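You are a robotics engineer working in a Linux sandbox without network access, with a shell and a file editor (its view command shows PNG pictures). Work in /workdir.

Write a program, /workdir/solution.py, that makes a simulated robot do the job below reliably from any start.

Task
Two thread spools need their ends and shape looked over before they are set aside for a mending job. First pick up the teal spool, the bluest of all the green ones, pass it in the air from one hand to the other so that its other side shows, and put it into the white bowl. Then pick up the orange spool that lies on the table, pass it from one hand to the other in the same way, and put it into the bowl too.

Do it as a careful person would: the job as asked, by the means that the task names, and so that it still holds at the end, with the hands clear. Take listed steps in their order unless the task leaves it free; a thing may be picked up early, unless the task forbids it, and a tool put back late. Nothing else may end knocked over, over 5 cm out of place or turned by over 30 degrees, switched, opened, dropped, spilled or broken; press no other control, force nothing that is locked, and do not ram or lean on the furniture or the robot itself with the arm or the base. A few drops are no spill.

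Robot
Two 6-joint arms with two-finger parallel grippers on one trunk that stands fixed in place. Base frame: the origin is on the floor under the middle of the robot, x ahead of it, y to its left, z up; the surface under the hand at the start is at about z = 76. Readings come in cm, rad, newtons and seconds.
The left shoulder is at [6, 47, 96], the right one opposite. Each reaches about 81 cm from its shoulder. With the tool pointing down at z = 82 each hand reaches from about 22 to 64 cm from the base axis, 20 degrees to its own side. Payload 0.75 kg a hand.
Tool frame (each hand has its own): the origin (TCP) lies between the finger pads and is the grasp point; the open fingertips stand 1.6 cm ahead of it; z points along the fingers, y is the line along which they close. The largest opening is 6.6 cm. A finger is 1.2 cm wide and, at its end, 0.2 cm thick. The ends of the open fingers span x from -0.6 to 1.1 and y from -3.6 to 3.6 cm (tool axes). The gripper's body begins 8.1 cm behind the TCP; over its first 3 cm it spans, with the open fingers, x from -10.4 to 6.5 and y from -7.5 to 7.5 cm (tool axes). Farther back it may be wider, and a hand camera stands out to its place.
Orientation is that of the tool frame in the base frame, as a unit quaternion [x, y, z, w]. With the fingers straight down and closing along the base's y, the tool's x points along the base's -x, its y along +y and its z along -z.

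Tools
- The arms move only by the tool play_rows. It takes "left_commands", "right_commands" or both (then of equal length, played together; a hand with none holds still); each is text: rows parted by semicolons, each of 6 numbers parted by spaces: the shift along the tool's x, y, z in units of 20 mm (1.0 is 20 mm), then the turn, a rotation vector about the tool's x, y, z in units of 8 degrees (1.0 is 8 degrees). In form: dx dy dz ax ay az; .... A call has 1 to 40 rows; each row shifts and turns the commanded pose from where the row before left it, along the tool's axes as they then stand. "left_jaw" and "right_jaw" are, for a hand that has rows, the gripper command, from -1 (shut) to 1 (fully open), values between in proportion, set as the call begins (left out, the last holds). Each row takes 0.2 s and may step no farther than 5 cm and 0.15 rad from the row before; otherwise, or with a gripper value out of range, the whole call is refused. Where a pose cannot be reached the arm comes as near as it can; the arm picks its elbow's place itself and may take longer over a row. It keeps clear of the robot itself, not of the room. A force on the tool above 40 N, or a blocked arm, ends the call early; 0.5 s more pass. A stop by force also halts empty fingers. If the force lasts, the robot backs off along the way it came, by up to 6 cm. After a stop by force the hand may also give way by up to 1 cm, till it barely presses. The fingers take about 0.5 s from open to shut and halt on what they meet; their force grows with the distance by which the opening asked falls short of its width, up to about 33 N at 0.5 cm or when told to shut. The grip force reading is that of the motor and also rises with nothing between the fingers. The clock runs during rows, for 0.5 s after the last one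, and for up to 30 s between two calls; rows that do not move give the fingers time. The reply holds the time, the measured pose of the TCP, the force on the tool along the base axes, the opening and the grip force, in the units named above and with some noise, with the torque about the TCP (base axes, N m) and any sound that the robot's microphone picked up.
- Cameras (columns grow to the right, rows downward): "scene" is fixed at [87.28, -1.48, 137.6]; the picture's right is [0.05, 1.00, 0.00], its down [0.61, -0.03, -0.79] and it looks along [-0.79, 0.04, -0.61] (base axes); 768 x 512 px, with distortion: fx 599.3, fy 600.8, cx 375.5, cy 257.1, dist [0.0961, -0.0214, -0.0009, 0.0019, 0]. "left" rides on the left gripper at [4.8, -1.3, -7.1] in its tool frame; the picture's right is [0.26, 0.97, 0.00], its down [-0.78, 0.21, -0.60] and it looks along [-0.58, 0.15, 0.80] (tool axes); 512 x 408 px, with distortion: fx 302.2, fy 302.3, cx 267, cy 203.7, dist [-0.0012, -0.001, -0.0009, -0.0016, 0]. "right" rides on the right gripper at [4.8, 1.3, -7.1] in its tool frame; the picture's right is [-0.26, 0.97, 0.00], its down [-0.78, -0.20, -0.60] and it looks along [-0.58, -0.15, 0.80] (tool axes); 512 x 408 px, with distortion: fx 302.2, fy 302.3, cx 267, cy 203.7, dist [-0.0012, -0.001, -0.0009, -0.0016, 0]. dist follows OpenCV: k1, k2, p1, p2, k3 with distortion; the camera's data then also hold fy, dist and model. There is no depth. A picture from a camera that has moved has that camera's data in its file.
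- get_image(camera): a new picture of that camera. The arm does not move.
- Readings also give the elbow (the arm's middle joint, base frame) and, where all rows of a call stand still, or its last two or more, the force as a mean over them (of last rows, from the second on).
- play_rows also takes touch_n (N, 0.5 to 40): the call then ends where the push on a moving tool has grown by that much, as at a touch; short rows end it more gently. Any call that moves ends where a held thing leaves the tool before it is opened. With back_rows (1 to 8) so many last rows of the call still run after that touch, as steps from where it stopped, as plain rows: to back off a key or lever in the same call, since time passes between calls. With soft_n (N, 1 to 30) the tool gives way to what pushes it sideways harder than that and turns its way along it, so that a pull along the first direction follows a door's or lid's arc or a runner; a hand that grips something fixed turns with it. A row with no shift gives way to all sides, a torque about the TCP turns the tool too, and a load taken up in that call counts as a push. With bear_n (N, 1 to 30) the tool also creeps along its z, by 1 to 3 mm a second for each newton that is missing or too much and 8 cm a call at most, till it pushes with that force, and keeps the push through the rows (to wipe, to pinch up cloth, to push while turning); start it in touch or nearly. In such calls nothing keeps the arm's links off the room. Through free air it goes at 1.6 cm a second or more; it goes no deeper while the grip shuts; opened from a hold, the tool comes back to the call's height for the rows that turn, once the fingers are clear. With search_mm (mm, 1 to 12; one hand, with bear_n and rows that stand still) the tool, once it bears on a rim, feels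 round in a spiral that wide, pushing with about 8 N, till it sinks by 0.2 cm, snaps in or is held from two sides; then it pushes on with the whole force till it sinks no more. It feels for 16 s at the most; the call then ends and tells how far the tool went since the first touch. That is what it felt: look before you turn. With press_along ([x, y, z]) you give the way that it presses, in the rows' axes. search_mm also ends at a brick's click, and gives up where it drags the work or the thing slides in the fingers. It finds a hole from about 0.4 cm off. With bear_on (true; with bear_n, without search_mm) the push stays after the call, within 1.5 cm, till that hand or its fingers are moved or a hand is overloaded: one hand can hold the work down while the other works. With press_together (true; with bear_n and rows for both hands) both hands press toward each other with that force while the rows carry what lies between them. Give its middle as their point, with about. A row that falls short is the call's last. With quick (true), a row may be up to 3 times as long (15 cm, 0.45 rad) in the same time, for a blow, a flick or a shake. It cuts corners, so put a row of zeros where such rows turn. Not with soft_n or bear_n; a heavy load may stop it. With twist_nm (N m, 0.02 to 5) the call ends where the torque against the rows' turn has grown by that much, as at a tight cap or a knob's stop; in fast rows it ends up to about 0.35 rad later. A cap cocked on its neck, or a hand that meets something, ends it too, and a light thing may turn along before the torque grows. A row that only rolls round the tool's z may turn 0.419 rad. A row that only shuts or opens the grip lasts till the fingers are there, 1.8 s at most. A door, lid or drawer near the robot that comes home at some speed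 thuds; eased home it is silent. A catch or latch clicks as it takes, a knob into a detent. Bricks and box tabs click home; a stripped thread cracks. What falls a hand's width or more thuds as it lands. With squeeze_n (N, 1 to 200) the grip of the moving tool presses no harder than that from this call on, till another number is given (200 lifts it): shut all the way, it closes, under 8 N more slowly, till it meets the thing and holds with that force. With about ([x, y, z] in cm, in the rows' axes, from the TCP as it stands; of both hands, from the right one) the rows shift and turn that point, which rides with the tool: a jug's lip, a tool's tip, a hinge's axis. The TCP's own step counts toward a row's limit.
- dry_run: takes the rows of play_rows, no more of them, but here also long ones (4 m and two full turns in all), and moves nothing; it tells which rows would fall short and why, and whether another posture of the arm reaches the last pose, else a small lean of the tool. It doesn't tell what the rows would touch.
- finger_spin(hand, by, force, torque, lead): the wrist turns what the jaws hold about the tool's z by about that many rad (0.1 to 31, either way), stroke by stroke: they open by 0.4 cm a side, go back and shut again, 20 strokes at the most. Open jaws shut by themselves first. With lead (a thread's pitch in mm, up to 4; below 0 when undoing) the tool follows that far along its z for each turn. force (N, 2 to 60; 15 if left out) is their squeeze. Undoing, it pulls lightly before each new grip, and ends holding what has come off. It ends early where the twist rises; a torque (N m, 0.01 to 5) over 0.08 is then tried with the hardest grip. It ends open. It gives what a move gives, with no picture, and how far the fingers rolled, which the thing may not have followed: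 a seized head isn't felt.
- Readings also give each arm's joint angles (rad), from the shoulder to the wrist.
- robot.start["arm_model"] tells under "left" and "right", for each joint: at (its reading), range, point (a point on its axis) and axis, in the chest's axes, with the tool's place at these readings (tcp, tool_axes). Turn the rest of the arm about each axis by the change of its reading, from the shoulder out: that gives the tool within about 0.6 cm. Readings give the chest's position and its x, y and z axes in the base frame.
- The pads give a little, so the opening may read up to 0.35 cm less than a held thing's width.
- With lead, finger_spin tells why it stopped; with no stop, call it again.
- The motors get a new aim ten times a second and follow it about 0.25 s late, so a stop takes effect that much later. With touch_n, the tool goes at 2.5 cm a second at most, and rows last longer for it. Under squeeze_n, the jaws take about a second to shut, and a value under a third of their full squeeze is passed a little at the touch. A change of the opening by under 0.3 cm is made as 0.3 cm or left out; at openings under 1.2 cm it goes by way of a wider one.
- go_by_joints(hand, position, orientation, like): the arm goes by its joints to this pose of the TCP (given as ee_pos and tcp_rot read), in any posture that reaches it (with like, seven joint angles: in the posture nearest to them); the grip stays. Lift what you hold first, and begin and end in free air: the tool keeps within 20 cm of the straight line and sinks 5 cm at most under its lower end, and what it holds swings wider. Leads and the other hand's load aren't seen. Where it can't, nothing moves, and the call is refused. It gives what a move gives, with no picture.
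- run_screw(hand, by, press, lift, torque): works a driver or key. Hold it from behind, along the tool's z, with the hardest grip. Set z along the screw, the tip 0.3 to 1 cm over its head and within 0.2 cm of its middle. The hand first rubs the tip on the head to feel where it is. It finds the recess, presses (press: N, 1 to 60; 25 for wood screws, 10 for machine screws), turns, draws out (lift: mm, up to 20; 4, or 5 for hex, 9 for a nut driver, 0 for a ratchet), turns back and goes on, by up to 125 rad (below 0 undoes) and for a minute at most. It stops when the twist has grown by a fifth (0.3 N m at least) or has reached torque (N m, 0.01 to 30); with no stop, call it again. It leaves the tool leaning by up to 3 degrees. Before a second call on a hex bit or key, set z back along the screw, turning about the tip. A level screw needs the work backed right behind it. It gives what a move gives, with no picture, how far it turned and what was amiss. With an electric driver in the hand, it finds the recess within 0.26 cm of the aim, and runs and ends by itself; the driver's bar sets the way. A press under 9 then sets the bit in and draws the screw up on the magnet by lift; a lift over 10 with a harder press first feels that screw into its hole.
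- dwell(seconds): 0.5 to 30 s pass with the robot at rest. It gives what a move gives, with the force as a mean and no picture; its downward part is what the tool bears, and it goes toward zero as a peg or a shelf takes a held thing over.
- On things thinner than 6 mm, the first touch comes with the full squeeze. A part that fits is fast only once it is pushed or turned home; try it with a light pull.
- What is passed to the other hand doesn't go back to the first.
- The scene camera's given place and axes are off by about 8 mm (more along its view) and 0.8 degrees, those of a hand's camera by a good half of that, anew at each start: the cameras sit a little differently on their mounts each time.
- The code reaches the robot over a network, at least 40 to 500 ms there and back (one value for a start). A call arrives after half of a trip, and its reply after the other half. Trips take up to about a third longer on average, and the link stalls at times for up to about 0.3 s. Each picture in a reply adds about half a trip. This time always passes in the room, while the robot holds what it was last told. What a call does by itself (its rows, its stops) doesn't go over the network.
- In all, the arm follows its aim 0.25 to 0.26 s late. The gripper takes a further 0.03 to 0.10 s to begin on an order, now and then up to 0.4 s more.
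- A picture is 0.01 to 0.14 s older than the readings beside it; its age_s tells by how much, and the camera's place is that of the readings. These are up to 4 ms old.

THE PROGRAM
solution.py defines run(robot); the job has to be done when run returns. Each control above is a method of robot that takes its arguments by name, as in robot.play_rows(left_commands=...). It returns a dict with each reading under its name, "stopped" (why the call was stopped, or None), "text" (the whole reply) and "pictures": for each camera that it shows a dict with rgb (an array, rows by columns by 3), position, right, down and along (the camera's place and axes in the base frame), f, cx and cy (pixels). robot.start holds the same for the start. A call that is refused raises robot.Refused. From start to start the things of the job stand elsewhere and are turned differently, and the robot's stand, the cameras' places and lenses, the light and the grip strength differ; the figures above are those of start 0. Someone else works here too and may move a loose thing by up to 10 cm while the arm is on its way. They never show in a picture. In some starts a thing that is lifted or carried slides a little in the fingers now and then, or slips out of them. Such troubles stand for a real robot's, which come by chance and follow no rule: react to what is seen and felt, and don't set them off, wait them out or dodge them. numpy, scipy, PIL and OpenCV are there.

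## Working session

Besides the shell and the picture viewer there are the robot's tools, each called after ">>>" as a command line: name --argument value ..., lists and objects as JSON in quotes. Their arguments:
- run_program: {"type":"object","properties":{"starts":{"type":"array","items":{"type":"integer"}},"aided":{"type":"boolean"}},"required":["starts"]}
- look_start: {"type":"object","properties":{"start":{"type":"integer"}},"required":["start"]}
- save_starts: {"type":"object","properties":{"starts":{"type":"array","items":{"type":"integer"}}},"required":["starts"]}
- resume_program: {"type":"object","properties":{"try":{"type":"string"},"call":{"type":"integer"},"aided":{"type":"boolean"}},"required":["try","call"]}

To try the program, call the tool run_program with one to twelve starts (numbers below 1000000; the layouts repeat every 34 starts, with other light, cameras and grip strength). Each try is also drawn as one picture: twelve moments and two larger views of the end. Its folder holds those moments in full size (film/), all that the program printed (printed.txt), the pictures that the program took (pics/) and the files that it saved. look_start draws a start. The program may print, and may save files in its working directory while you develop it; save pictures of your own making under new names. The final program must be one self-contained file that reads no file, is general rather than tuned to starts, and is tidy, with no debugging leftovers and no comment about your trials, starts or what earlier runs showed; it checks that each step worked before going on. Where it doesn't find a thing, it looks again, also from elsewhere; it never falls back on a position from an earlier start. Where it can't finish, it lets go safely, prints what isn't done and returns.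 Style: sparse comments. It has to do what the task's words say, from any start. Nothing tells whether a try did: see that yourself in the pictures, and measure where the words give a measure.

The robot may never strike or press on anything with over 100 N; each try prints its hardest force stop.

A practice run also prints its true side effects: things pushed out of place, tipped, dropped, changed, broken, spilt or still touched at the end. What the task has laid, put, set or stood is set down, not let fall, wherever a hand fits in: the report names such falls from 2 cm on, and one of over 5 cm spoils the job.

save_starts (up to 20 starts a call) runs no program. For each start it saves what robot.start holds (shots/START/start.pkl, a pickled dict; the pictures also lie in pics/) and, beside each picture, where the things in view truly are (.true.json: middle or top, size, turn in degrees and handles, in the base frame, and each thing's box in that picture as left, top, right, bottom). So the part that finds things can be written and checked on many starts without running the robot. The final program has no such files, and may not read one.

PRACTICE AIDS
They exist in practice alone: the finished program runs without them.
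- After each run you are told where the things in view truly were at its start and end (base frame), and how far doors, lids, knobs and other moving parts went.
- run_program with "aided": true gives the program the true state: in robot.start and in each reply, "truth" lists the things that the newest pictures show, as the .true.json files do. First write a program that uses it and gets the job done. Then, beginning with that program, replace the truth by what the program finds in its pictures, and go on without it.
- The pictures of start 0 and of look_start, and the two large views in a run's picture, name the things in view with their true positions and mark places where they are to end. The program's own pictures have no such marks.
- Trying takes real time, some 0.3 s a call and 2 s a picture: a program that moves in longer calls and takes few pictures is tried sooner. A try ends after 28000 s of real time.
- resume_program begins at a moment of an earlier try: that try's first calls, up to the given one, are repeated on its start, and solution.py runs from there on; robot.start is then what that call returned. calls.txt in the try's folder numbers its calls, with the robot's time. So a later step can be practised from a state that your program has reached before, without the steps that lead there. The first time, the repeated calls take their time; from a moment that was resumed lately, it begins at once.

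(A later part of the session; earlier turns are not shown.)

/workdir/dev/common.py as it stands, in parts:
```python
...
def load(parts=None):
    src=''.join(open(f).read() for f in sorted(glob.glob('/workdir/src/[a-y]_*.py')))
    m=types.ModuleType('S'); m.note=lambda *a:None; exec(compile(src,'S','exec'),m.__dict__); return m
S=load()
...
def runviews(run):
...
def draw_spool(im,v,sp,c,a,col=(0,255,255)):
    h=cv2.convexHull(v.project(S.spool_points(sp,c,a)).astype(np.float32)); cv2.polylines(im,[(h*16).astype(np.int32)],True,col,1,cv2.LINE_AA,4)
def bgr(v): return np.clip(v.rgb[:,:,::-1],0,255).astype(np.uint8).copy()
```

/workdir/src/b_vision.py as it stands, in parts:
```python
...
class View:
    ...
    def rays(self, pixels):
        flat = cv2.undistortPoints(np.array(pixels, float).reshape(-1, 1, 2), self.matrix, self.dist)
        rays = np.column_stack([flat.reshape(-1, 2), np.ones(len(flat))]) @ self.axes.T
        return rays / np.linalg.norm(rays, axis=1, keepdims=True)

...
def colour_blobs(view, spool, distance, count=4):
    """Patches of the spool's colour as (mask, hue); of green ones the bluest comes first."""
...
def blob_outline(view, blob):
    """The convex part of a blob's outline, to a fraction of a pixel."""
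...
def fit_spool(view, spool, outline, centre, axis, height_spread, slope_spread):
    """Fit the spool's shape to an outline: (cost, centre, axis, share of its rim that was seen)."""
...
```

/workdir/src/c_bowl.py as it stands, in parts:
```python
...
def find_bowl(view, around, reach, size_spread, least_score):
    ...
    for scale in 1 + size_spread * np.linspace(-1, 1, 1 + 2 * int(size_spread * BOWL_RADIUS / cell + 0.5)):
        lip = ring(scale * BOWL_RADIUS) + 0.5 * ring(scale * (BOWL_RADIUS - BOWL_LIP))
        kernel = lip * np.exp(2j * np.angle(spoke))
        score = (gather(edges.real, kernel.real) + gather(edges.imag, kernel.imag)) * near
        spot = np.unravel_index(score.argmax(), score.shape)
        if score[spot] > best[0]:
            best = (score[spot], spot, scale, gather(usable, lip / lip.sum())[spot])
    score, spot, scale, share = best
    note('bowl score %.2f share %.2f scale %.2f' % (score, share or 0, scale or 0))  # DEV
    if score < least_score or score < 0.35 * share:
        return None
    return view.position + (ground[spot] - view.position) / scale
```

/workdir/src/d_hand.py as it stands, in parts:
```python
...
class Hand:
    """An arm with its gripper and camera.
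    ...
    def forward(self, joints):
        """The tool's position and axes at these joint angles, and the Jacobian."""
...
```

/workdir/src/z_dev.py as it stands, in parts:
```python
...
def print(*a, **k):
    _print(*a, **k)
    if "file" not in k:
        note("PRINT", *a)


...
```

```bash
cd /workdir; cut -c1-260 runs/006_start0/notes.txt | head -130
```

```text
[1 t=0]    truth scene [('thread', [44.6, -8.4, 77.8]), ('dampin', [32.9, 3.1, 78.6]), ('thread', [44.5, 5.5, 77.4])]
[1 t=0] bowl score 0.85 share 1.00 scale 1.00
[1 t=0] bowl from afar [32.97  2.99 81.  ]
[2 t=0]    truth scene [('thread', [44.6, -8.4, 77.8]), ('dampin', [32.9, 3.1, 78.6]), ('thread', [44.5, 5.5, 77.4])]
[2 t=0] search Sight(centre=array([44.71, -8.33, 77.79]), axis=array([ 0.86,  0.51, -0.  ]), hue=157.39114379882812)
[2 t=0] plans [inf, np.float64(0.11)]
[6 t=7]    truth right [('thread', [44.6, -8.4, 77.8]), ('dampin', [32.9, 3.1, 78.6]), ('thread', [44.5, 5.5, 77.4])]
[6 t=7] hover right Sight(centre=array([45.18, -8.37, 77.68]), axis=array([ 0.83,  0.56, -0.02]), hue=156.9779052734375)
[6 t=7] grip [0. 0. 0.] 0.3500000000000001 cost 0.01
[8 t=10]    truth right [('thread', [43.8, -0.6, 77.8]), ('dampin', [32.9, 3.1, 78.6]), ('thread', [44.5, 5.5, 77.4])]
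[8 t=10] PRINT teal spool: it isn't where it was
[10 t=13]    truth scene [('thread', [43.8, -0.6, 77.8]), ('dampin', [32.9, 3.1, 78.6]), ('thread', [44.5, 5.5, 77.4])]
[10 t=13] bowl score 0.79 share 0.96 scale 1.02
[10 t=13] bowl from afar [32.85  2.99 81.  ]
[11 t=13]    truth scene [('thread', [43.8, -0.6, 77.8]), ('dampin', [32.9, 3.1, 78.6]), ('thread', [44.5, 5.5, 77.4])]
[11 t=13] search Sight(centre=array([43.75, -0.54, 77.68]), axis=array([0.97, 0.25, 0.01]), hue=157.97216796875)
[11 t=13] plans [np.float64(1.78), np.float64(0.43)]
[14 t=17]    truth right [('thread', [43.8, -0.6, 77.8]), ('dampin', [32.9, 3.1, 78.6]), ('thread', [44.5, 5.5, 77.4])]
[14 t=17] hover right Sight(centre=array([44.47, -0.15, 77.98]), axis=array([0.95, 0.31, 0.01]), hue=157.34292602539062)
[14 t=17] grip [-5.   -5.   -0.22] 0.7853407823626584 cost 1.59
[16 t=20]    truth right [('thread', [43.8, -0.6, 77.8]), ('dampin', [32.9, 3.1, 78.6]), ('thread', [44.5, 5.5, 77.4])]
[16 t=20] station [0.5, 0, -4.2] miss [0.55 0.1  0.36] centre [43.94 -0.22 77.66] axis [ 1.    0.   -0.08] hue 157
[18 t=23]    truth right [('thread', [43.8, -0.6, 77.8]), ('dampin', [32.9, 3.1, 78.6]), ('thread', [44.5, 5.5, 77.4])]
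[18 t=23] station [0, 0, 0] miss [0.24 0.08 0.23] centre [43.67  0.01 77.7 ] axis [ 1.    0.   -0.07] hue 156
[21 t=28]    truth right [('thread', [43.6, -0.7, 87.4]), ('dampin', [32.9, 3.1, 78.6]), ('thread', [44.5, 5.5, 77.4])]
[21 t=28] in hand right [-0.88  0.01  1.07] [ 1.   -0.   -0.08] 3.46
[25 t=40]    truth left [('thread', [44.3, -0.9, 94.3]), ('dampin', [32.9, 3.1, 78.6]), ('thread', [44.5, 5.5, 77.4])]
[25 t=40] standoff Sight(centre=array([46.24,  0.24, 95.34]), axis=array([ 0.9 ,  0.4 , -0.14]), hue=155.92312622070312)
[26 t=40]    truth right [('thread', [44.3, -0.9, 94.3]), ('dampin', [32.9, 3.1, 78.6]), ('thread', [44.5, 5.5, 77.4])]
[26 t=40] in hand right [-0.89 -0.    1.87] [ 0.93  0.01 -0.38] 3.42
[28 t=44]    truth left [('thread', [44.3, -0.9, 94.3]), ('dampin', [32.9, 3.1, 78.6]), ('thread', [44.5, 5.5, 77.4])]
[28 t=44] station [0.6, 0, -4.5] miss [-0.63  0.23  0.05] centre [45.83  0.05 95.37] axis [ 0.95  0.03 -0.32] hue 156
[30 t=46]    truth left [('thread', [44.3, -0.9, 94.4]), ('dampin', [32.9, 3.1, 78.6]), ('thread', [44.5, 5.5, 77.4])]
[30 t=46] station [0.6, 0, -4.5] miss [-0.08  0.8   0.01] centre [45.87  0.08 95.32] axis [ 0.95  0.02 -0.32] hue 156
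[32 t=48]    truth left [('thread', [44.3, -0.9, 94.4]), ('dampin', [32.9, 3.1, 78.6]), ('thread', [44.5, 5.5, 77.4])]
[32 t=48] station [0, 0, 0] miss [-0.16 -0.5   0.3 ] centre [45.6  -0.08 95.23] axis [ 0.95  0.01 -0.3 ] hue 156
[34 t=50]    truth left [('thread', [44.3, -0.9, 94.5]), ('dampin', [32.9, 3.1, 78.6]), ('thread', [44.5, 5.5, 77.4])]
[34 t=50] station [0, 0, 0] miss [ 0.06 -0.17 -0.14] centre [45.64 -0.09 95.22] axis [ 0.95 -0.01 -0.3 ] hue 155
[35 t=52] both 3.42 3.13
[39 t=60]    truth left [('thread', [44.3, -1.0, 94.5]), ('dampin', [32.9, 3.1, 78.6]), ('thread', [44.5, 5.5, 77.4])]
[39 t=60] in hand left [-1.6  -0.02  0.04] [ 0.96  0.   -0.29] 3.13
[41 t=66]    truth left [('thread', [34.4, 3.8, 90.7]), ('dampin', [32.9, 3.1, 78.6]), ('thread', [44.5, 5.5, 77.4])]
[41 t=66] in hand left [-1.65 -0.01  0.13] [ 0.96  0.01 -0.28] 3.13
[41 t=66] bowl score 0.30 share 0.41 scale 0.98
[41 t=66] bowl seen [32.22  3.31 80.68]
[43 t=69]    truth left [('thread', [32.3, 3.3, 84.9]), ('dampin', [32.9, 3.1, 78.6]), ('thread', [44.5, 5.5, 77.4])]
[43 t=69] in hand left [-1.65 -0.01  0.1 ] [ 0.96  0.   -0.29] 3.13
[43 t=69] bowl score 0.36 share 0.38 scale 0.99
[43 t=69] bowl seen [32.81  3.7  80.57]
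[43 t=69] release at [ 0.2   1.   -1.53] x [-0.94 -0.34  0.  ] z [ 0.  0. -1.]
[46 t=76] release miss [ 0.08  0.06 -0.05]
[47 t=76]    truth left [('thread', [33.2, 4.2, 79.1]), ('dampin', [32.9, 3.1, 78.6]), ('thread', [44.5, 5.5, 77.4])]
[49 t=77]    truth left [('thread', [32.9, 3.7, 78.5]), ('dampin', [32.8, 3.2, 78.6]), ('thread', [44.5, 5.5, 77.4])]
[53 t=84]    truth left [('thread', [32.9, 3.8, 78.5]), ('dampin', [32.8, 3.2, 78.6]), ('thread', [44.5, 5.5, 77.4])]
[53 t=84] bowl score 0.56 share 0.79 scale 0.98
[53 t=84] bowl seen [32.2   3.85 80.24]
[53 t=84] in bowl teal spool (array([-0.01,  0.28, -2.03]), array([ 0.95,  0.31, -0.06]), 156)
[54 t=84]    truth scene [('thread', [32.9, 3.8, 78.5]), ('dampin', [32.8, 3.2, 78.6]), ('thread', [44.5, 5.5, 77.4])]
[54 t=84] bowl score 0.84 share 0.99 scale 1.00
[54 t=84] bowl from afar [32.97  3.11 81.  ]
[55 t=84]    truth scene [('thread', [32.9, 3.8, 78.5]), ('dampin', [32.8, 3.2, 78.6]), ('thread', [44.5, 5.5, 77.4])]
[55 t=84] search Sight(centre=array([43.62,  5.72, 76.36]), axis=array([0.88, 0.48, 0.05]), hue=25.132568359375)
[55 t=84] plans [np.float64(0.03), np.float64(0.94)]
[58 t=88]    truth left [('thread', [32.9, 3.8, 78.5]), ('dampin', [32.8, 3.2, 78.6]), ('thread', [44.5, 5.5, 77.4])]
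[58 t=88] hover left Sight(centre=array([44.01,  6.11, 76.55]), axis=array([ 0.83,  0.55, -0.06]), hue=25.686447143554688)
[58 t=88] grip [0. 0. 0.] 0.6500000000000001 cost 0.03
[60 t=92]    truth left [('thread', [32.9, 3.8, 78.5]), ('dampin', [32.8, 3.2, 78.6]), ('thread', [44.5, 5.5, 77.4])]
[60 t=92] station [0.5, 0, -4.2] miss [-0.23 -0.11 -0.46] centre [44.34  6.   77.05] axis [ 1.   -0.01 -0.01] hue 25
[62 t=95]    truth left [('thread', [32.9, 3.8, 78.5]), ('dampin', [32.8, 3.2, 78.6]), ('thread', [44.5, 5.5, 77.4])]
[62 t=95] station [0, 0, 0] miss [-0.18  0.3   0.  ] centre [44.47  6.09 77.2 ] axis [ 1.   -0.01 -0.01] hue 21
[65 t=99]    truth left [('thread', [32.9, 3.8, 78.5]), ('dampin', [32.8, 3.2, 78.6]), ('thread', [44.7, 5.4, 86.8])]
[65 t=99] in hand left [-1.2  -0.08  0.11] [ 0.97 -0.12 -0.22] 2.7
[69 t=113]    truth right [('thread', [32.9, 3.8, 78.5]), ('dampin', [32.8, 3.2, 78.6]), ('thread', [40.6, -1.0, 92.9])]
[69 t=113] standoff Sight(centre=array([37.97, -0.33, 90.69]), axis=array([ 1.  , -0.07,  0.07]), hue=20.921070098876953)
[70 t=113]    truth left [('thread', [32.9, 3.8, 78.5]), ('dampin', [32.8, 3.2, 78.6]), ('thread', [40.6, -1.0, 93.0])]
[70 t=113] in hand left [-1.26  0.07  0.52] [ 1.   -0.03 -0.03] 2.7
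[72 t=117]    truth right [('thread', [32.9, 3.8, 78.5]), ('dampin', [32.8, 3.2, 78.6]), ('thread', [40.6, -1.0, 93.0])]
[72 t=117] station [0.6, 0, -4.5] miss [ 0.05 -1.13  0.59] centre [37.89  0.38 91.7 ] axis [0.96 0.01 0.28] hue 20
[74 t=119]    truth right [('thread', [32.9, 3.8, 78.5]), ('dampin', [32.8, 3.2, 78.6]), ('thread', [40.6, -1.0, 93.1])]
[74 t=119] station [0.6, 0, -4.5] miss [-0.   -0.31  0.12] centre [37.97  0.35 91.71] axis [ 0.96 -0.01  0.28] hue 20
[76 t=121]    truth right [('thread', [32.9, 3.8, 78.5]), ('dampin', [32.8, 3.2, 78.6]), ('thread', [40.6, -1.0, 93.1])]
[76 t=121] station [0, 0, 0] miss [ 0.28 -0.26  0.08] centre [38.15  0.43 92.03] axis [ 0.99 -0.    0.14] hue 20
[77 t=123] both 2.7 2.75
[81 t=132]    truth right [('thread', [32.9, 3.8, 78.5]), ('dampin', [32.8, 3.2, 78.6]), ('thread', [40.5, -0.8, 92.3])]
[81 t=132] in hand right [-0.45  0.1  -0.33] [ 0.95  0.   -0.3 ] 2.75
[82 t=139] STOP stopped in row 26 (right hand): the force on the tool passed its limit at 40 N (the readings are from after the stop); the commanded pose is now the measured one
[83 t=140] PRINT orange spool: the right hand was stopped (stopped in row 26 (right hand): the force on the tool passed its limit at 40 N (the readings are from after the stop); the commanded pose is now the measured one)
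[84 t=140]    truth right [('thread', [32.9, 3.8, 78.5]), ('dampin', [32.8, 3.2, 78.6]), ('thread', [33.4, 2.0, 89.6])]
[84 t=140] in hand right [-0.21  0.16 -0.89] [ 0.88  0.04 -0.48] 2.75
[86 t=142]    truth right [('thread', [32.9, 3.8, 78.5]), ('dampin', [32.8, 3.2, 78.6]), ('thread', [32.0, 0.4, 89.0])]
[86 t=142] in hand right [ 0.05  0.26 -1.27] [ 0.83  0.09 -0.55] 2.75
[86 t=142] bowl score 0.33 share 0.38 scale 1.01
[86 t=142] bowl seen [33.27  3.66 81.15]
[86 t=142] in bowl teal spool (array([ 0.05,  0.65, -2.67]), array([0.95, 0.32, 0.02]), 156)
[88 t=145]    truth right [('thread', [32.9, 3.8, 78.5]), ('dampin', [32.8, 3.2, 78.6]), ('thread', [36.0, 1.4, 84.0])]
[88 t=145] in hand right [-0.03  0.25 -1.22] [ 0.83  0.09 -0.55] 2.75
[88 t=145] bowl score 0.27 share 0.28 scale 0.96
[88 t=145] bowl seen [32.85  3.54 80.73]
[88 t=145] in bowl teal spool (array([-0.01,  0.53, -2.35]), array([0.95, 0.32, 0.03]), 158)
[88 t=145] release at [ 1.8  -1.2   0.02] x [-0.77  0.64  0.  ] z [ 0.13  0.16 -0.98]
[91 t=152] release miss [0.35 0.64 2.42]
[92 t=152]    truth right [('thread', [33.3, 4.3, 78.6]), ('dampin', [33.1, 3.5, 78.7]), ('thread', [35.9, 2.1, 81.6])]
[94 t=153]    truth right [('thread', [32.8, 4.0, 78.9]), ('dampin', [33.0, 3.1, 78.9]), ('thread', [34.6, 0.5, 81.0])]
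[98 t=160]    truth right [('thread', [32.5, 3.4, 78.5]), ('dampin', [32.7, 2.4, 78.6]), ('thread', [34.5, 0.2, 81.0])]
[98 t=160] bowl score 0.76 share 0.90 scale 1.02
[98 t=160] bowl seen [33.68  3.07 81.05]
[98 t=160] in bowl teal spool (array([-0.51,  1.  , -2.51]), array([0.95, 0.3 , 0.01]), 156)
[98 t=160] in bowl orange spool None
[98 t=160] PRINT orange spool: it isn't seen in the bowl
[99 t=160]    truth scene [('thread', [32.5, 3.4, 78.5]), ('dampin', [32.7, 2.4, 78.6]), ('thread', [34.5, 0.2, 81.0])]
[99 t=160] bowl score 0.73 share 0.97 scale 1.02
[99 t=160] bowl from afar [32.85  2.36 81.  ]
[100 t=160]    truth scene [('thread', [32.5, 3.4, 78.5]), ('dampin', [32.7, 2.4, 78.6]), ('thread', [34.5, 0.2, 81.0])]
[100 t=160] search Sight(centre=array([31.55,  0.28, 77.97]), axis=array([ 0.63, -0.77,  0.09]), hue=23.734939575195312)
[100 t=160] plans [np.float64(11.06)]
[103 t=165]    truth right [('thread', [32.5, 3.4, 78.5]), ('dampin', [32.7, 2.4, 78.6]), ('thread', [34.5, 0.2, 81.0])]
[103 t=165] hover right None
[103 t=165] PRINT orange spool: it isn't where it was
[104 t=165]    truth scene [('thread', [32.5, 3.4, 78.5]), ('dampin', [32.7, 2.4, 78.6]), ('thread', [34.5, 0.2, 81.0])]
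[104 t=165] bowl score 0.74 share 0.97 scale 1.02
[104 t=165] bowl from afar [32.85  2.36 81.  ]
[105 t=165]    truth scene [('thread', [32.5, 3.4, 78.5]), ('dampin', [32.7, 2.4, 78.6]), ('thread', [34.5, 0.2, 81.0])]
[105 t=165] search Sight(centre=array([31.56,  0.27, 77.98]), axis=array([ 0.63, -0.77,  0.09]), hue=23.451906204223633)
[105 t=165] plans [np.float64(11.0)]
[108 t=168]    truth right [('thread', [32.5, 3.4, 78.5]), ('dampin', [32.7, 2.4, 78.6]), ('thread', [34.5, 0.2, 81.0])]
[108 t=168] hover right None
[108 t=168] PRINT orange spool: it isn't where it was
[109 t=168]    truth scene [('thread', [32.5, 3.4, 78.5]), ('dampin', [32.7, 2.4, 78.6]), ('thread', [34.5, 0.2, 81.0])]
[109 t=168] bowl score 0.77 share 0.99 scale 1.00
[109 t=168] bowl from afar [32.97  2.24 81.  ]
```

View /workdir/runs/006_start0/film.png

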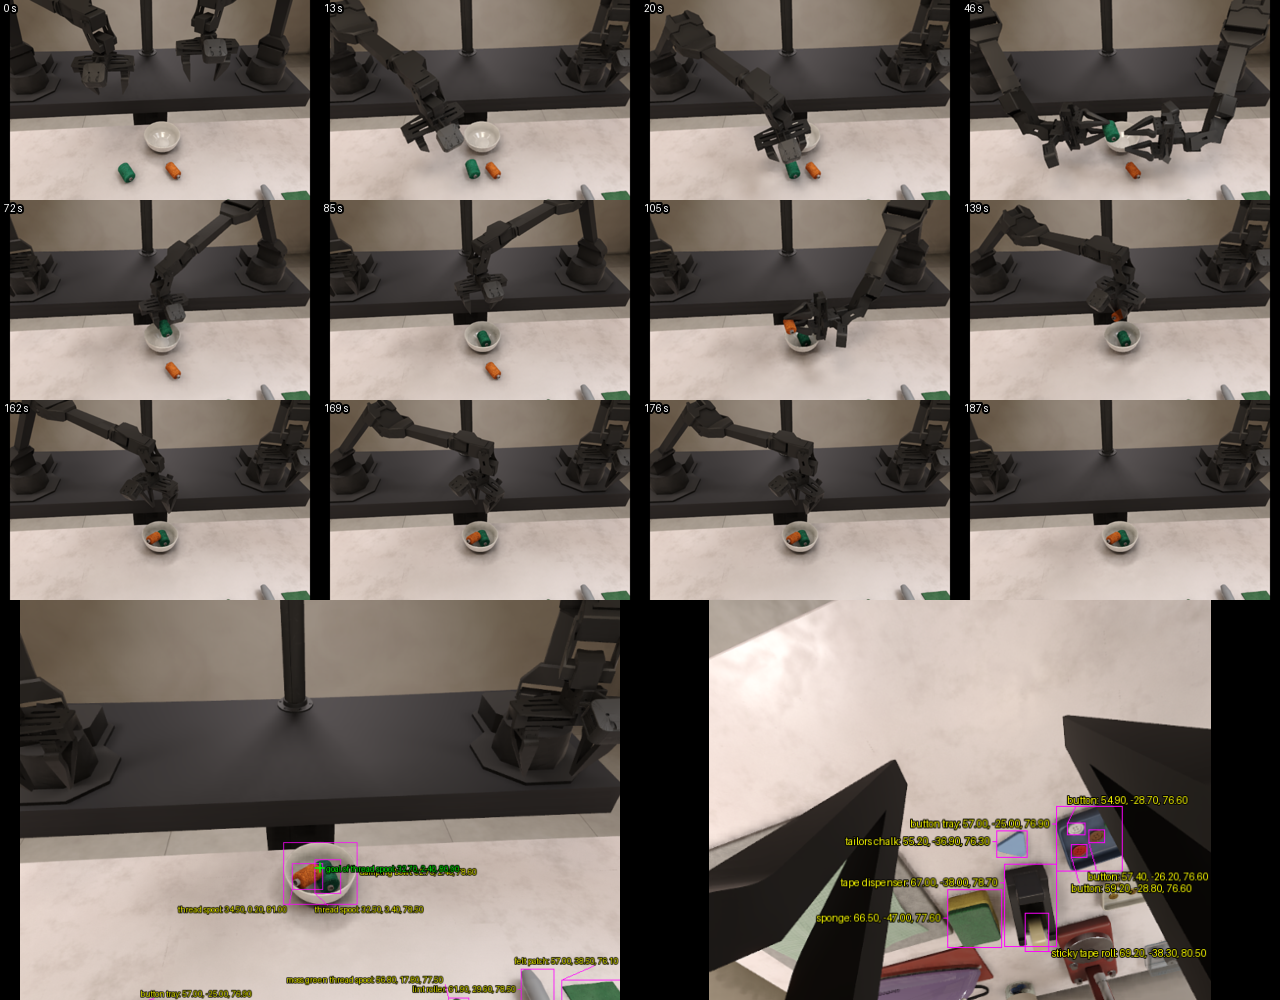

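```bash
cd /workdir/dev; cat > t_log.py <<'E'
from common import *
run=sys.argv[1]; a=int(sys.argv[2]); b=int(sys.argv[3])
L=pickle.load(open(f'/workdir/runs/{run}/log.pkl','rb'))
for i in range(a,min(b+1,len(L))):
    r=L[i]
    if r.get('_call')=='get_image': print(i,'pic',r['_args']); continue
    A=r.get('_args',{}); h='left' if any('left' in k or v=='left' for k,v in A.items() if True) else 'right'
    print(i,r.get('_call'),h,'rows',A.get(h+'_commands','').count(';')+1,'t',r['time_s'],r[h+'_ee_pos'],'q',r[h+'_joint angles'],'F',r[h+'_wrist_force'],'op',r[h+'_opening'],(r['stopped'] or '')[:60])
E
python3 t_log.py 006_start0 76 94
cat > t_ov.py <<'E'
# overlay of spool fits on hand pictures: run, spool, indices...
from common import *
run=sys.argv[1]; sp=getattr(S,sys.argv[2]); idx=[int(x) for x in sys.argv[3:]]
ims=[]
for i,c,v,tp,last,r in runviews(run):
    if i not in idx: continue
    im=bgr(v); p,R=tp
    im=np.clip(255*(im/255.)**0.7,0,255).astype(np.uint8)
    best=None
    for d in (10,14,20):
        for blob,hue in S.colour_blobs(v,sp,d,1):
            o=S.blob_outline(v,blob); st=v.position+d*v.rays(np.argwhere(blob).mean(0)[::-1])[0]
            f=S.fit_spool(v,sp,o,st,R[:,0],8,1)
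            if best is None or f[0]<best[0][0]: best=(f,o)
    if best:
        f,o=best; draw_spool(im,v,sp,f[1],f[2])
        for q in o: cv2.circle(im,(int(round(q[0])),int(round(q[1]))),1,(255,0,255),-1)
        print(i,c,'cost %.1f'%f[0],(f[1]-p)@R,f[2]@R,'share %.2f'%f[3])
    cv2.putText(im,f'{i} {c}',(4,16),0,0.6,(0,255,255),2); ims.append(im)
while len(ims)%3: ims.append(ims[0]*0)
cv2.imwrite('m.png',np.vstack([np.hstack(ims[i:i+3]) for i in range(0,len(ims),3)]))
E
python3 t_ov.py 006_start0 ORANGE 58 62 65 70 74 76 81 86 92
```

```text
76 pic {'camera': 'right'}
77 play_rows right rows 1 t 123.1 [38.87, -0.02, 92.0] q [0.689, 0.689, 0.0, 1.773, 2.143, 1.161, 2.07] F [-9.4, -8.1, 7.0] op 2.75 
78 play_rows left rows 1 t 124.2 [40.6, -0.15, 94.51] q [0.74, 0.606, 0.0, 1.85, 2.416, 1.042, -1.145] F [1.1, 0.3, -1.2] op 6.54 
79 play_rows left rows 9 t 126.7 [38.84, 7.69, 94.64] q [0.607, 0.487, 0.0, 2.115, 2.335, 1.211, -1.204] F [11.4, -9.9, -10.2] op 6.6 
80 play_rows left rows 21 t 131.6 [30.98, 36.06, 98.35] q [0.405, -0.262, 0.0, 2.11, 0.01, 1.272, 0.401] F [14.0, -5.6, 3.6] op 6.6 
81 pic {'camera': 'right'}
82 play_rows right rows 26 t 138.6 [33.1, 3.04, 90.32] q [1.077, 0.894, 0.0, 0.672, -0.007, 1.585, 1.766] F [2.2, 4.9, 0.6] op 2.75 stopped in row 26 (right hand): the force on the tool passed
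83 go_by_joints right rows 1 t 139.6 [33.06, 2.95, 89.84] q [1.077, 0.901, 0.0, 0.675, -0.007, 1.585, 1.765] F [-5.2, -7.9, 1.9] op 2.75 
84 pic {'camera': 'right'}
85 play_rows right rows 5 t 141.9 [31.52, 1.38, 89.39] q [1.105, 0.623, 0.0, 1.215, -0.058, 1.134, 1.812] F [12.7, 23.3, 0.0] op 2.75 
86 pic {'camera': 'right'}
87 play_rows right rows 5 t 145.0 [35.28, 2.32, 84.39] q [1.045, 0.768, 0.0, 1.122, -0.033, 1.061, 1.752] F [-12.4, -20.2, 0.8] op 2.75 
88 pic {'camera': 'right'}
89 play_rows right rows 4 t 147.2 [34.79, 2.4, 83.27] q [1.058, 0.766, 0.0, 1.166, -0.047, 1.007, 1.773] F [13.1, 23.3, 0.3] op 2.75 
90 play_rows right rows 6 t 149.1 [34.91, 2.89, 82.04] q [1.059, 0.784, 0.0, 1.183, -0.049, 0.942, 1.78] F [-0.5, -0.3, 16.7] op 2.75 
91 play_rows right rows 9 t 151.6 [35.15, 3.19, 81.98] q [1.058, 0.785, 0.0, 1.185, -0.047, 0.918, 1.78] F [-4.1, -8.2, 25.3] op 2.75 
92 pic {'camera': 'right'}
93 play_rows right rows 1 t 153.3 [34.66, 2.35, 78.98] q [1.058, 0.833, 0.0, 1.196, -0.044, 0.913, 1.78] F [1.9, 3.2, 8.2] op 3.52 
94 pic {'camera': 'right'}
58 left cost 0.8 [-3.59  0.66 12.51] [ 0.98 -0.09 -0.18] share 0.96
62 left cost 1.4 [-1.25  0.31  0.65] [ 1.   -0.01 -0.01] share 0.96
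65 left cost 9.9 [-1.2  -0.08  0.11] [ 0.97 -0.12 -0.22] share 0.71
70 left cost 5.3 [-1.26  0.07  0.52] [ 1.   -0.03 -0.03] share 0.83
74 right cost 4.2 [-1.5  -0.3   5.12] [ 0.96 -0.01  0.28] share 0.96
76 right cost 5.6 [-0.63 -0.26  0.58] [ 0.99 -0.    0.14] share 0.79
81 right cost 18.8 [-0.45  0.1  -0.33] [ 0.95  0.   -0.3 ] share 0.71
86 right cost 19.4 [ 0.05  0.26 -1.27] [ 0.83  0.09 -0.55] share 0.71
92 right cost 19.4 [ 0.    0.25 -1.2 ] [ 0.84  0.07 -0.53] share 0.67
```

View /workdir/dev/m.png

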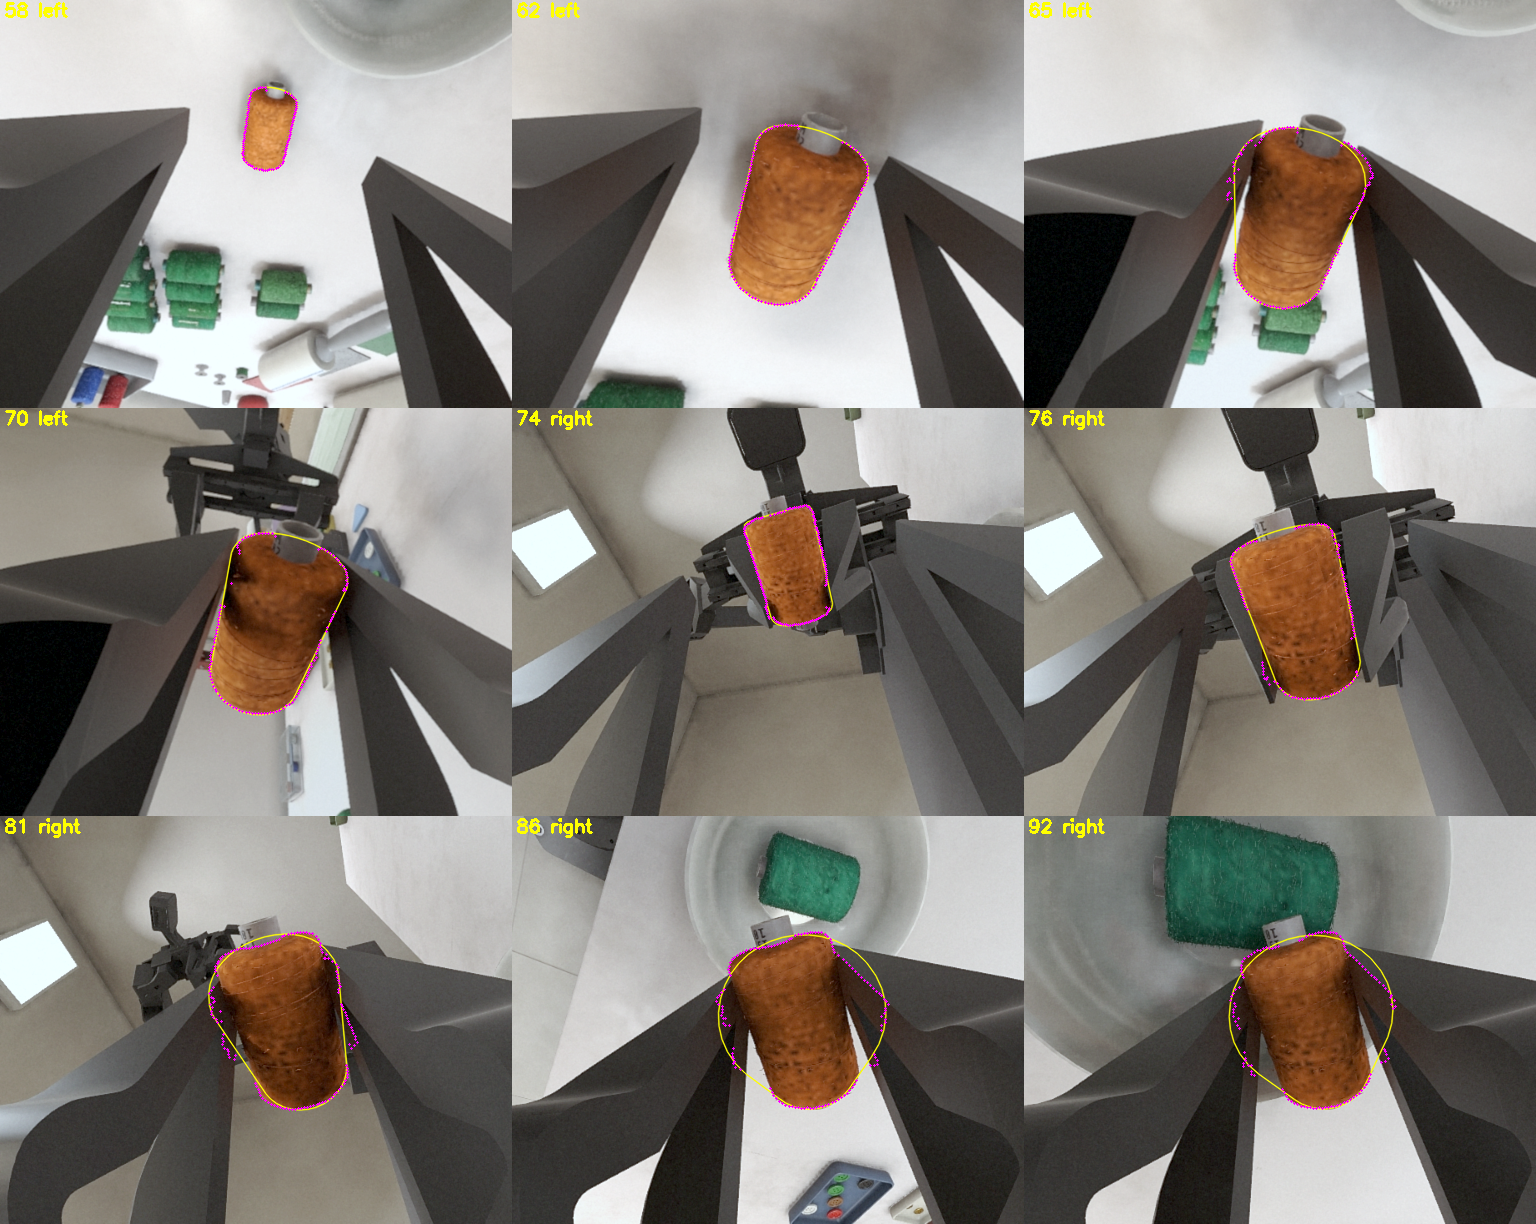

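```bash
cd /workdir/dev; cat > t_pix.py <<'E'
from common import *
run=sys.argv[1]; idx=[int(x) for x in sys.argv[2:]]
rows=[]
for i,c,v,tp,last,r in runviews(run):
    if i not in idx: continue
    sl=np.s_[90:330,150:400]
    cm=lambda a:cv2.applyColorMap(np.clip(a,0,255).astype(np.uint8),cv2.COLORMAP_JET)
    rows.append(np.hstack([np.clip(255*(bgr(v)[sl]/255.)**0.5,0,255).astype(np.uint8),cm(v.saturation[sl]*255),cm(v.value[sl]*2),cm((v.saturation*v.value)[sl]*4),cm((v.hue[sl]%120)*5 if np.median(v.hue[180:220,270:290])<90 else (v.hue[sl]-125)*5)]))
cv2.imwrite('m.png',np.vstack(rows))
E
python3 t_pix.py 006_start0 39 65 81 86
cat > t_fric.py <<'E'
from common import *
for run in sys.argv[1:]:
    L=pickle.load(open(f'/workdir/runs/{run}/log.pkl','rb'))
    class R: pass
    r=R(); r.start=L[0]; H={s:S.Hand(r,s,dict(L[0])) for s in('left','right')}
    for s,h in H.items():
        T=[];Q=[];F=[]
        for x in L:
            if s+'_joint angles' not in x or s+'_commands' not in x.get('_args',{}): continue
            q=np.array(x[s+'_joint angles'])[h.real]; J=h.forward(q)[2]
            T.append(J.T@np.r_[np.array(x[s+'_wrist_force'])*0.2,x[s+'_torque']]); Q.append(q[2]); F.append(np.linalg.norm(x[s+'_wrist_force']))
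        T=np.array(T); k=np.argmax(F)
        print(run,s,'lo',np.percentile(T,5,axis=0)[:3],'hi',np.percentile(T,95,axis=0)[:3],'radial %.1f'%np.percentile(np.abs(T[:,2]-T[:,1]/2),95),'Fmax %.0f at elbow %.2f'%(F[k],Q[k]),'min elbow %.2f'%min(Q))
E
python3 t_fric.py 006_start0
```

```text
006_start0 left lo [-1.82 -3.46 -5.07] hi [2.76 5.37 7.25] radial 6.1 Fmax 31 at elbow 0.90 min elbow 0.83
006_start0 right lo [-2.35 -4.81 -7.02] hi [0.79 4.94 7.63] radial 6.2 Fmax 36 at elbow 0.81 min elbow 0.67
```

View /workdir/dev/m.png

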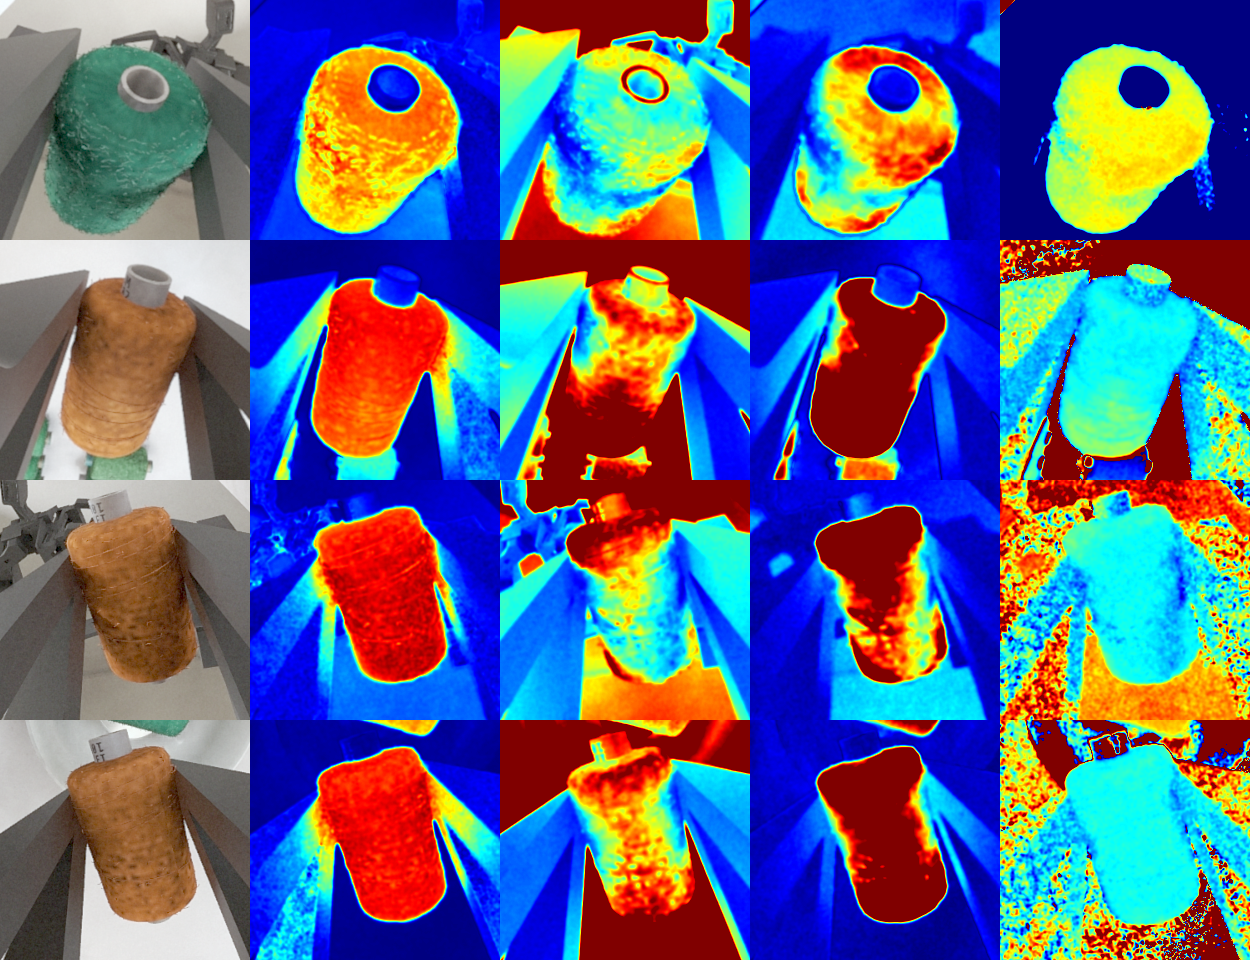

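```bash
cd /workdir/dev; python3 - <<'E'
from common import *
L=pickle.load(open(f'/workdir/runs/006_start0/log.pkl','rb'))
class R: pass
r=R(); r.start=L[0]; H={s:S.Hand(r,s,dict(L[0])) for s in('left','right')}
for s,h in H.items():
    q0=None
    for i,x in enumerate(L):
        if s+'_joint angles' not in x: continue
        q=np.array(x[s+'_joint angles'])[h.real]; J=h.forward(q)[2]
        if q0 is not None and s+'_commands' in x.get('_args',{}) and np.abs(q-q0).max()>0.01 and i<100:
            F=np.array(x[s+'_wrist_force']); t=np.array(x[s+'_torque'])
            print(i,s[0],'elbow %.2f'%q[2],'dq',(q-q0)[[0,1,2,4]],'|F| %.0f'%np.linalg.norm(F),F,t,'tau',J.T@np.r_[F*0.2,t])
        q0=q
E
```

```text
3 l elbow 2.10 dq [-0.49 -0.47  0.71 -0.26] |F| 16 [13.7 -6.8  4.2] [ 0.26  0.32 -0.03] tau [ 0.23 -0.39 -5.13  0.06 -2.66 -0.03]
24 l elbow 1.76 dq [-0.04  0.95 -0.35  0.07] |F| 6 [ 3.6 -0.4  5. ] [-0.16 -0.09 -0.31] tau [-0.79 -2.74 -2.26  0.99  0.66 -0.09]
27 l elbow 1.51 dq [ 0.12  0.07 -0.26 -0.14] |F| 19 [-16.    9.8   4.9] [-0.3  -0.06 -0.25] tau [ 2.84 -2.78  1.78 -1.33  3.4  -0.06]
29 l elbow 1.53 dq [ 0.01 -0.01  0.03 -0.  ] |F| 22 [ 18.2  -7.8 -10. ] [-0.14  0.01 -0.36] tau [-4.05  5.29 -0.74  0.88 -3.63  0.01]
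31 l elbow 1.44 dq [ 0.08  0.02 -0.09 -0.08] |F| 22 [-16.8  12.7   4.8] [-0.15 -0.09 -0.37] tau [ 2.93 -2.94  1.93 -1.51  3.52 -0.09]
33 l elbow 1.44 dq [ 0.01  0.01 -0.01  0.  ] |F| 20 [-15.3  12.    5.9] [-0.06  0.   -0.32] tau [ 2.58 -3.44  1.38 -1.2   3.35  0.  ]
40 l elbow 1.16 dq [ 0.44 -0.16 -0.27  0.25] |F| 28 [ 15.  -24.2  -0.8] [0.23 0.29 0.08] tau [-0.14 -0.77 -6.91  0.11 -5.34  0.08]
42 l elbow 1.34 dq [ 0.04  0.01  0.18 -0.2 ] |F| 8 [ 3.5 -4.1  6.5] [0.37 0.13 0.  ] tau [-0.52 -3.46 -3.09 -0.25 -0.67  0.  ]
44 l elbow 1.37 dq [-0.02  0.01  0.03 -0.04] |F| 9 [ 2.4 -5.3  7.2] [0.38 0.13 0.  ] tau [ 0.31 -3.91 -3.46  0.04 -0.77  0.  ]
45 l elbow 1.40 dq [-0.    0.06  0.03 -0.08] |F| 5 [0.8 0.7 4.7] [0.01 0.09 0.04] tau [-0.56 -2.25 -1.09 -0.1   0.09  0.04]
46 l elbow 1.39 dq [ 0.    0.02 -0.01 -0.01] |F| 21 [-11.3  16.8   3.5] [0.14 0.19 0.02] tau [0.53 1.88 6.49 0.29 4.26 0.02]
50 l elbow 1.35 dq [ 0.   -0.09 -0.04  0.15] |F| 10 [-3.   2.8 -9.2] [-0.3  -0.28  0.01] tau [0.56 4.62 3.36 0.15 0.36 0.01]
52 l elbow 1.24 dq [ 0.02 -0.05 -0.1   0.15] |F| 10 [-0.7  2.1 -9.5] [-0.3  -0.32 -0.06] tau [-0.16  4.49  2.94 -0.23  0.02 -0.06]
57 l elbow 0.90 dq [-0.14  0.22 -0.34  0.11] |F| 31 [-18.8  24.4  -2.9] [-0.38 -0.12 -0.05] tau [-0.21  3.42  7.82  0.2   5.78 -0.03]
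59 l elbow 0.96 dq [-0.09  0.1   0.06 -0.15] |F| 7 [ 1.9 -3.5  5.8] [ 0.33  0.19 -0.1 ] tau [ 0.61 -3.42 -2.39  0.15 -0.38 -0.08]
61 l elbow 0.95 dq [-0.01  0.07 -0.01 -0.06] |F| 29 [-20.2  20.1   4.3] [ 0.2   0.08 -0.05] tau [ 0.94  2.91  7.57  0.01  5.89 -0.03]
63 l elbow 0.94 dq [-0.    0.01 -0.01 -0.  ] |F| 17 [-11.7  12.4   2.9] [-0.29 -0.27  0.05] tau [ 0.17  1.07  3.92 -0.03  3.    0.02]
64 l elbow 0.83 dq [-0.   -0.11 -0.11  0.24] |F| 10 [-2.1  2.7 -9.7] [-0.35 -0.16 -0.01] tau [-0.13  5.4   3.31 -0.09  0.3  -0.04]
66 l elbow 1.84 dq [-0.08 -0.24  1.02 -0.42] |F| 20 [ 12.5 -10.5 -12. ] [-0.3  -0.1  -0.28] tau [-1.96  6.18  0.1   0.57 -2.6  -0.03]
78 l elbow 1.85 dq [ 0.   -0.01  0.    0.01] |F| 2 [ 1.1  0.3 -1.2] [ 0.19  0.03 -0.04] tau [-0.58  0.83  0.44 -0.02 -0.47 -0.01]
79 l elbow 2.12 dq [-0.13 -0.12  0.27  0.17] |F| 18 [ 11.4  -9.9 -10.2] [0.33 0.16 0.27] tau [-1.49  5.15 -0.38  0.96 -3.06  0.08]
80 l elbow 2.11 dq [-0.2  -0.75 -0.01  0.06] |F| 16 [14.  -5.6  3.6] [ 0.06  0.37 -0.01] tau [-0.12 -0.27 -4.94  0.03 -2.66 -0.01]
5 r elbow 1.21 dq [-0.11  0.29 -0.11 -0.19] |F| 19 [-13.2 -13.   -0.8] [-0.36  0.16 -0.03] tau [ 0.19  2.05  5.75 -0.04  4.07  0.03]
7 r elbow 1.11 dq [-0.02  0.19 -0.1  -0.06] |F| 23 [-17.3 -15.4   3.2] [-0.36  0.19 -0.04] tau [0.68 1.88 6.49 0.13 5.02 0.04]
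9 r elbow 0.98 dq [-0.   -0.07 -0.13  0.21] |F| 10 [-2.8 -2.3 -9.6] [ 0.36 -0.2  -0.03] tau [0.15 4.97 3.27 0.17 0.26 0.02]
13 r elbow 0.95 dq [ 0.18  0.04 -0.02 -0.11] |F| 27 [-15.2 -22.6  -1.2] [-0.17  0.23 -0.03] tau [-0.7   2.89  7.32  0.07  5.72  0.02]
15 r elbow 0.93 dq [-0.07  0.12 -0.03 -0.15] |F| 29 [-18.4 -22.2   1.3] [-0.25  0.04 -0.01] tau [ 0.27  3.22  7.67 -0.1   5.9  -0.  ]
17 r elbow 0.93 dq [ 0.01  0.08 -0.   -0.09] |F| 18 [ -9.8 -14.3   4.2] [-0.21  0.32 -0.02] tau [-0.73  0.86  4.12 -0.12  3.66  0.04]
20 r elbow 0.79 dq [ 0.   -0.1  -0.13  0.25] |F| 11 [-2.9 -4.4 -9.4] [ 0.36 -0.16  0.02] tau [-0.25  5.59  3.84 -0.05  0.9  -0.02]
22 r elbow 1.79 dq [-0.23 -0.21  1.   -0.23] |F| 20 [ 14.    9.1 -11. ] [ 0.22 -0.03  0.3 ] tau [-2.95  5.5  -0.39  0.86 -2.91 -0.01]
37 r elbow 2.01 dq [-0.16 -0.1   0.22  0.14] |F| 18 [13.   8.1 -9.7] [-0.29  0.13 -0.33] tau [-2.49  4.59 -0.87  1.32 -3.31  0.11]
38 r elbow 2.11 dq [-0.1  -0.8   0.09  0.01] |F| 14 [13.3  4.4  3.3] [0.   0.23 0.01] tau [-0.35 -0.36 -4.69 -0.12 -2.59 -0.  ]
68 r elbow 1.77 dq [-0.05  0.95 -0.35  0.08] |F| 6 [3.9 0.3 4.3] [ 0.19 -0.09  0.3 ] tau [-0.94 -2.4  -2.13  0.98  0.53 -0.09]
71 r elbow 1.88 dq [ 0.22 -0.    0.12 -0.09] |F| 16 [11.8  5.8 -9.6] [0.25 0.01 0.32] tau [-2.68  4.05 -0.77  0.93 -2.45  0.01]
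73 r elbow 1.87 dq [ 0.01 -0.02 -0.01 -0.01] |F| 9 [ 0.3 -1.9 -9.3] [ 0.31 -0.06  0.2 ] tau [-0.56  4.58  2.6  -0.88 -1.27 -0.06]
75 r elbow 1.78 dq [ 0.1   0.03 -0.09 -0.09] |F| 17 [-11.8 -11.2   5.6] [ 0.25 -0.05  0.28] tau [ 2.13 -2.61  1.87 -1.42  2.54 -0.05]
82 r elbow 0.67 dq [ 0.38  0.19 -1.1   0.43] |F| 5 [2.2 4.9 0.6] [ 0.02 -0.12 -0.03] tau [ 0.2  -0.72 -1.32 -0.02 -1.14  0.03]
85 r elbow 1.22 dq [ 0.03 -0.28  0.54 -0.45] |F| 27 [12.7 23.3  0. ] [-0.28  0.24  0.  ] tau [-0.2  -1.42 -6.96 -0.15 -4.86 -0.01]
87 r elbow 1.12 dq [-0.06  0.15 -0.09 -0.07] |F| 24 [-12.4 -20.2   0.8] [-0.4   0.15 -0.03] tau [0.17 2.71 7.04 0.08 5.04 0.01]
89 r elbow 1.17 dq [ 0.01 -0.    0.04 -0.05] |F| 27 [13.1 23.3  0.3] [-0.33  0.17  0.01] tau [ 0.24 -3.18 -7.79 -0.09 -4.87 -0.03]
90 r elbow 1.18 dq [ 0.    0.02  0.02 -0.06] |F| 17 [-0.5 -0.3 16.7] [-0.31  0.26  0.  ] tau [ 0.16 -9.17 -4.84 -0.01 -0.28  0.  ]
91 r elbow 1.19 dq [-0.    0.    0.   -0.02] |F| 27 [-4.1 -8.2 25.3] [-0.02  0.18 -0.01] tau [ -0.34 -13.31  -5.32  -0.08   0.61   0.04]
93 r elbow 1.20 dq [ 0.    0.05  0.01 -0.01] |F| 9 [1.9 3.2 8.2] [-0.24  0.27 -0.05] tau [-0.07 -4.97 -3.41  0.05 -0.71  0.06]
95 r elbow 1.24 dq [ 0.   -0.11  0.04  0.1 ] |F| 21 [10.  18.  -5.7] [ 0.32 -0.13  0.02] tau [ 0.22  0.3  -4.92  0.02 -4.2   0.  ]
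97 r elbow 1.17 dq [ 0.08 -0.09 -0.06  0.12] |F| 9 [ 0.1 -2.7 -8.5] [ 0.41 -0.08  0.03] tau [-0.67  4.46  3.05 -0.04  0.41  0.01]
```

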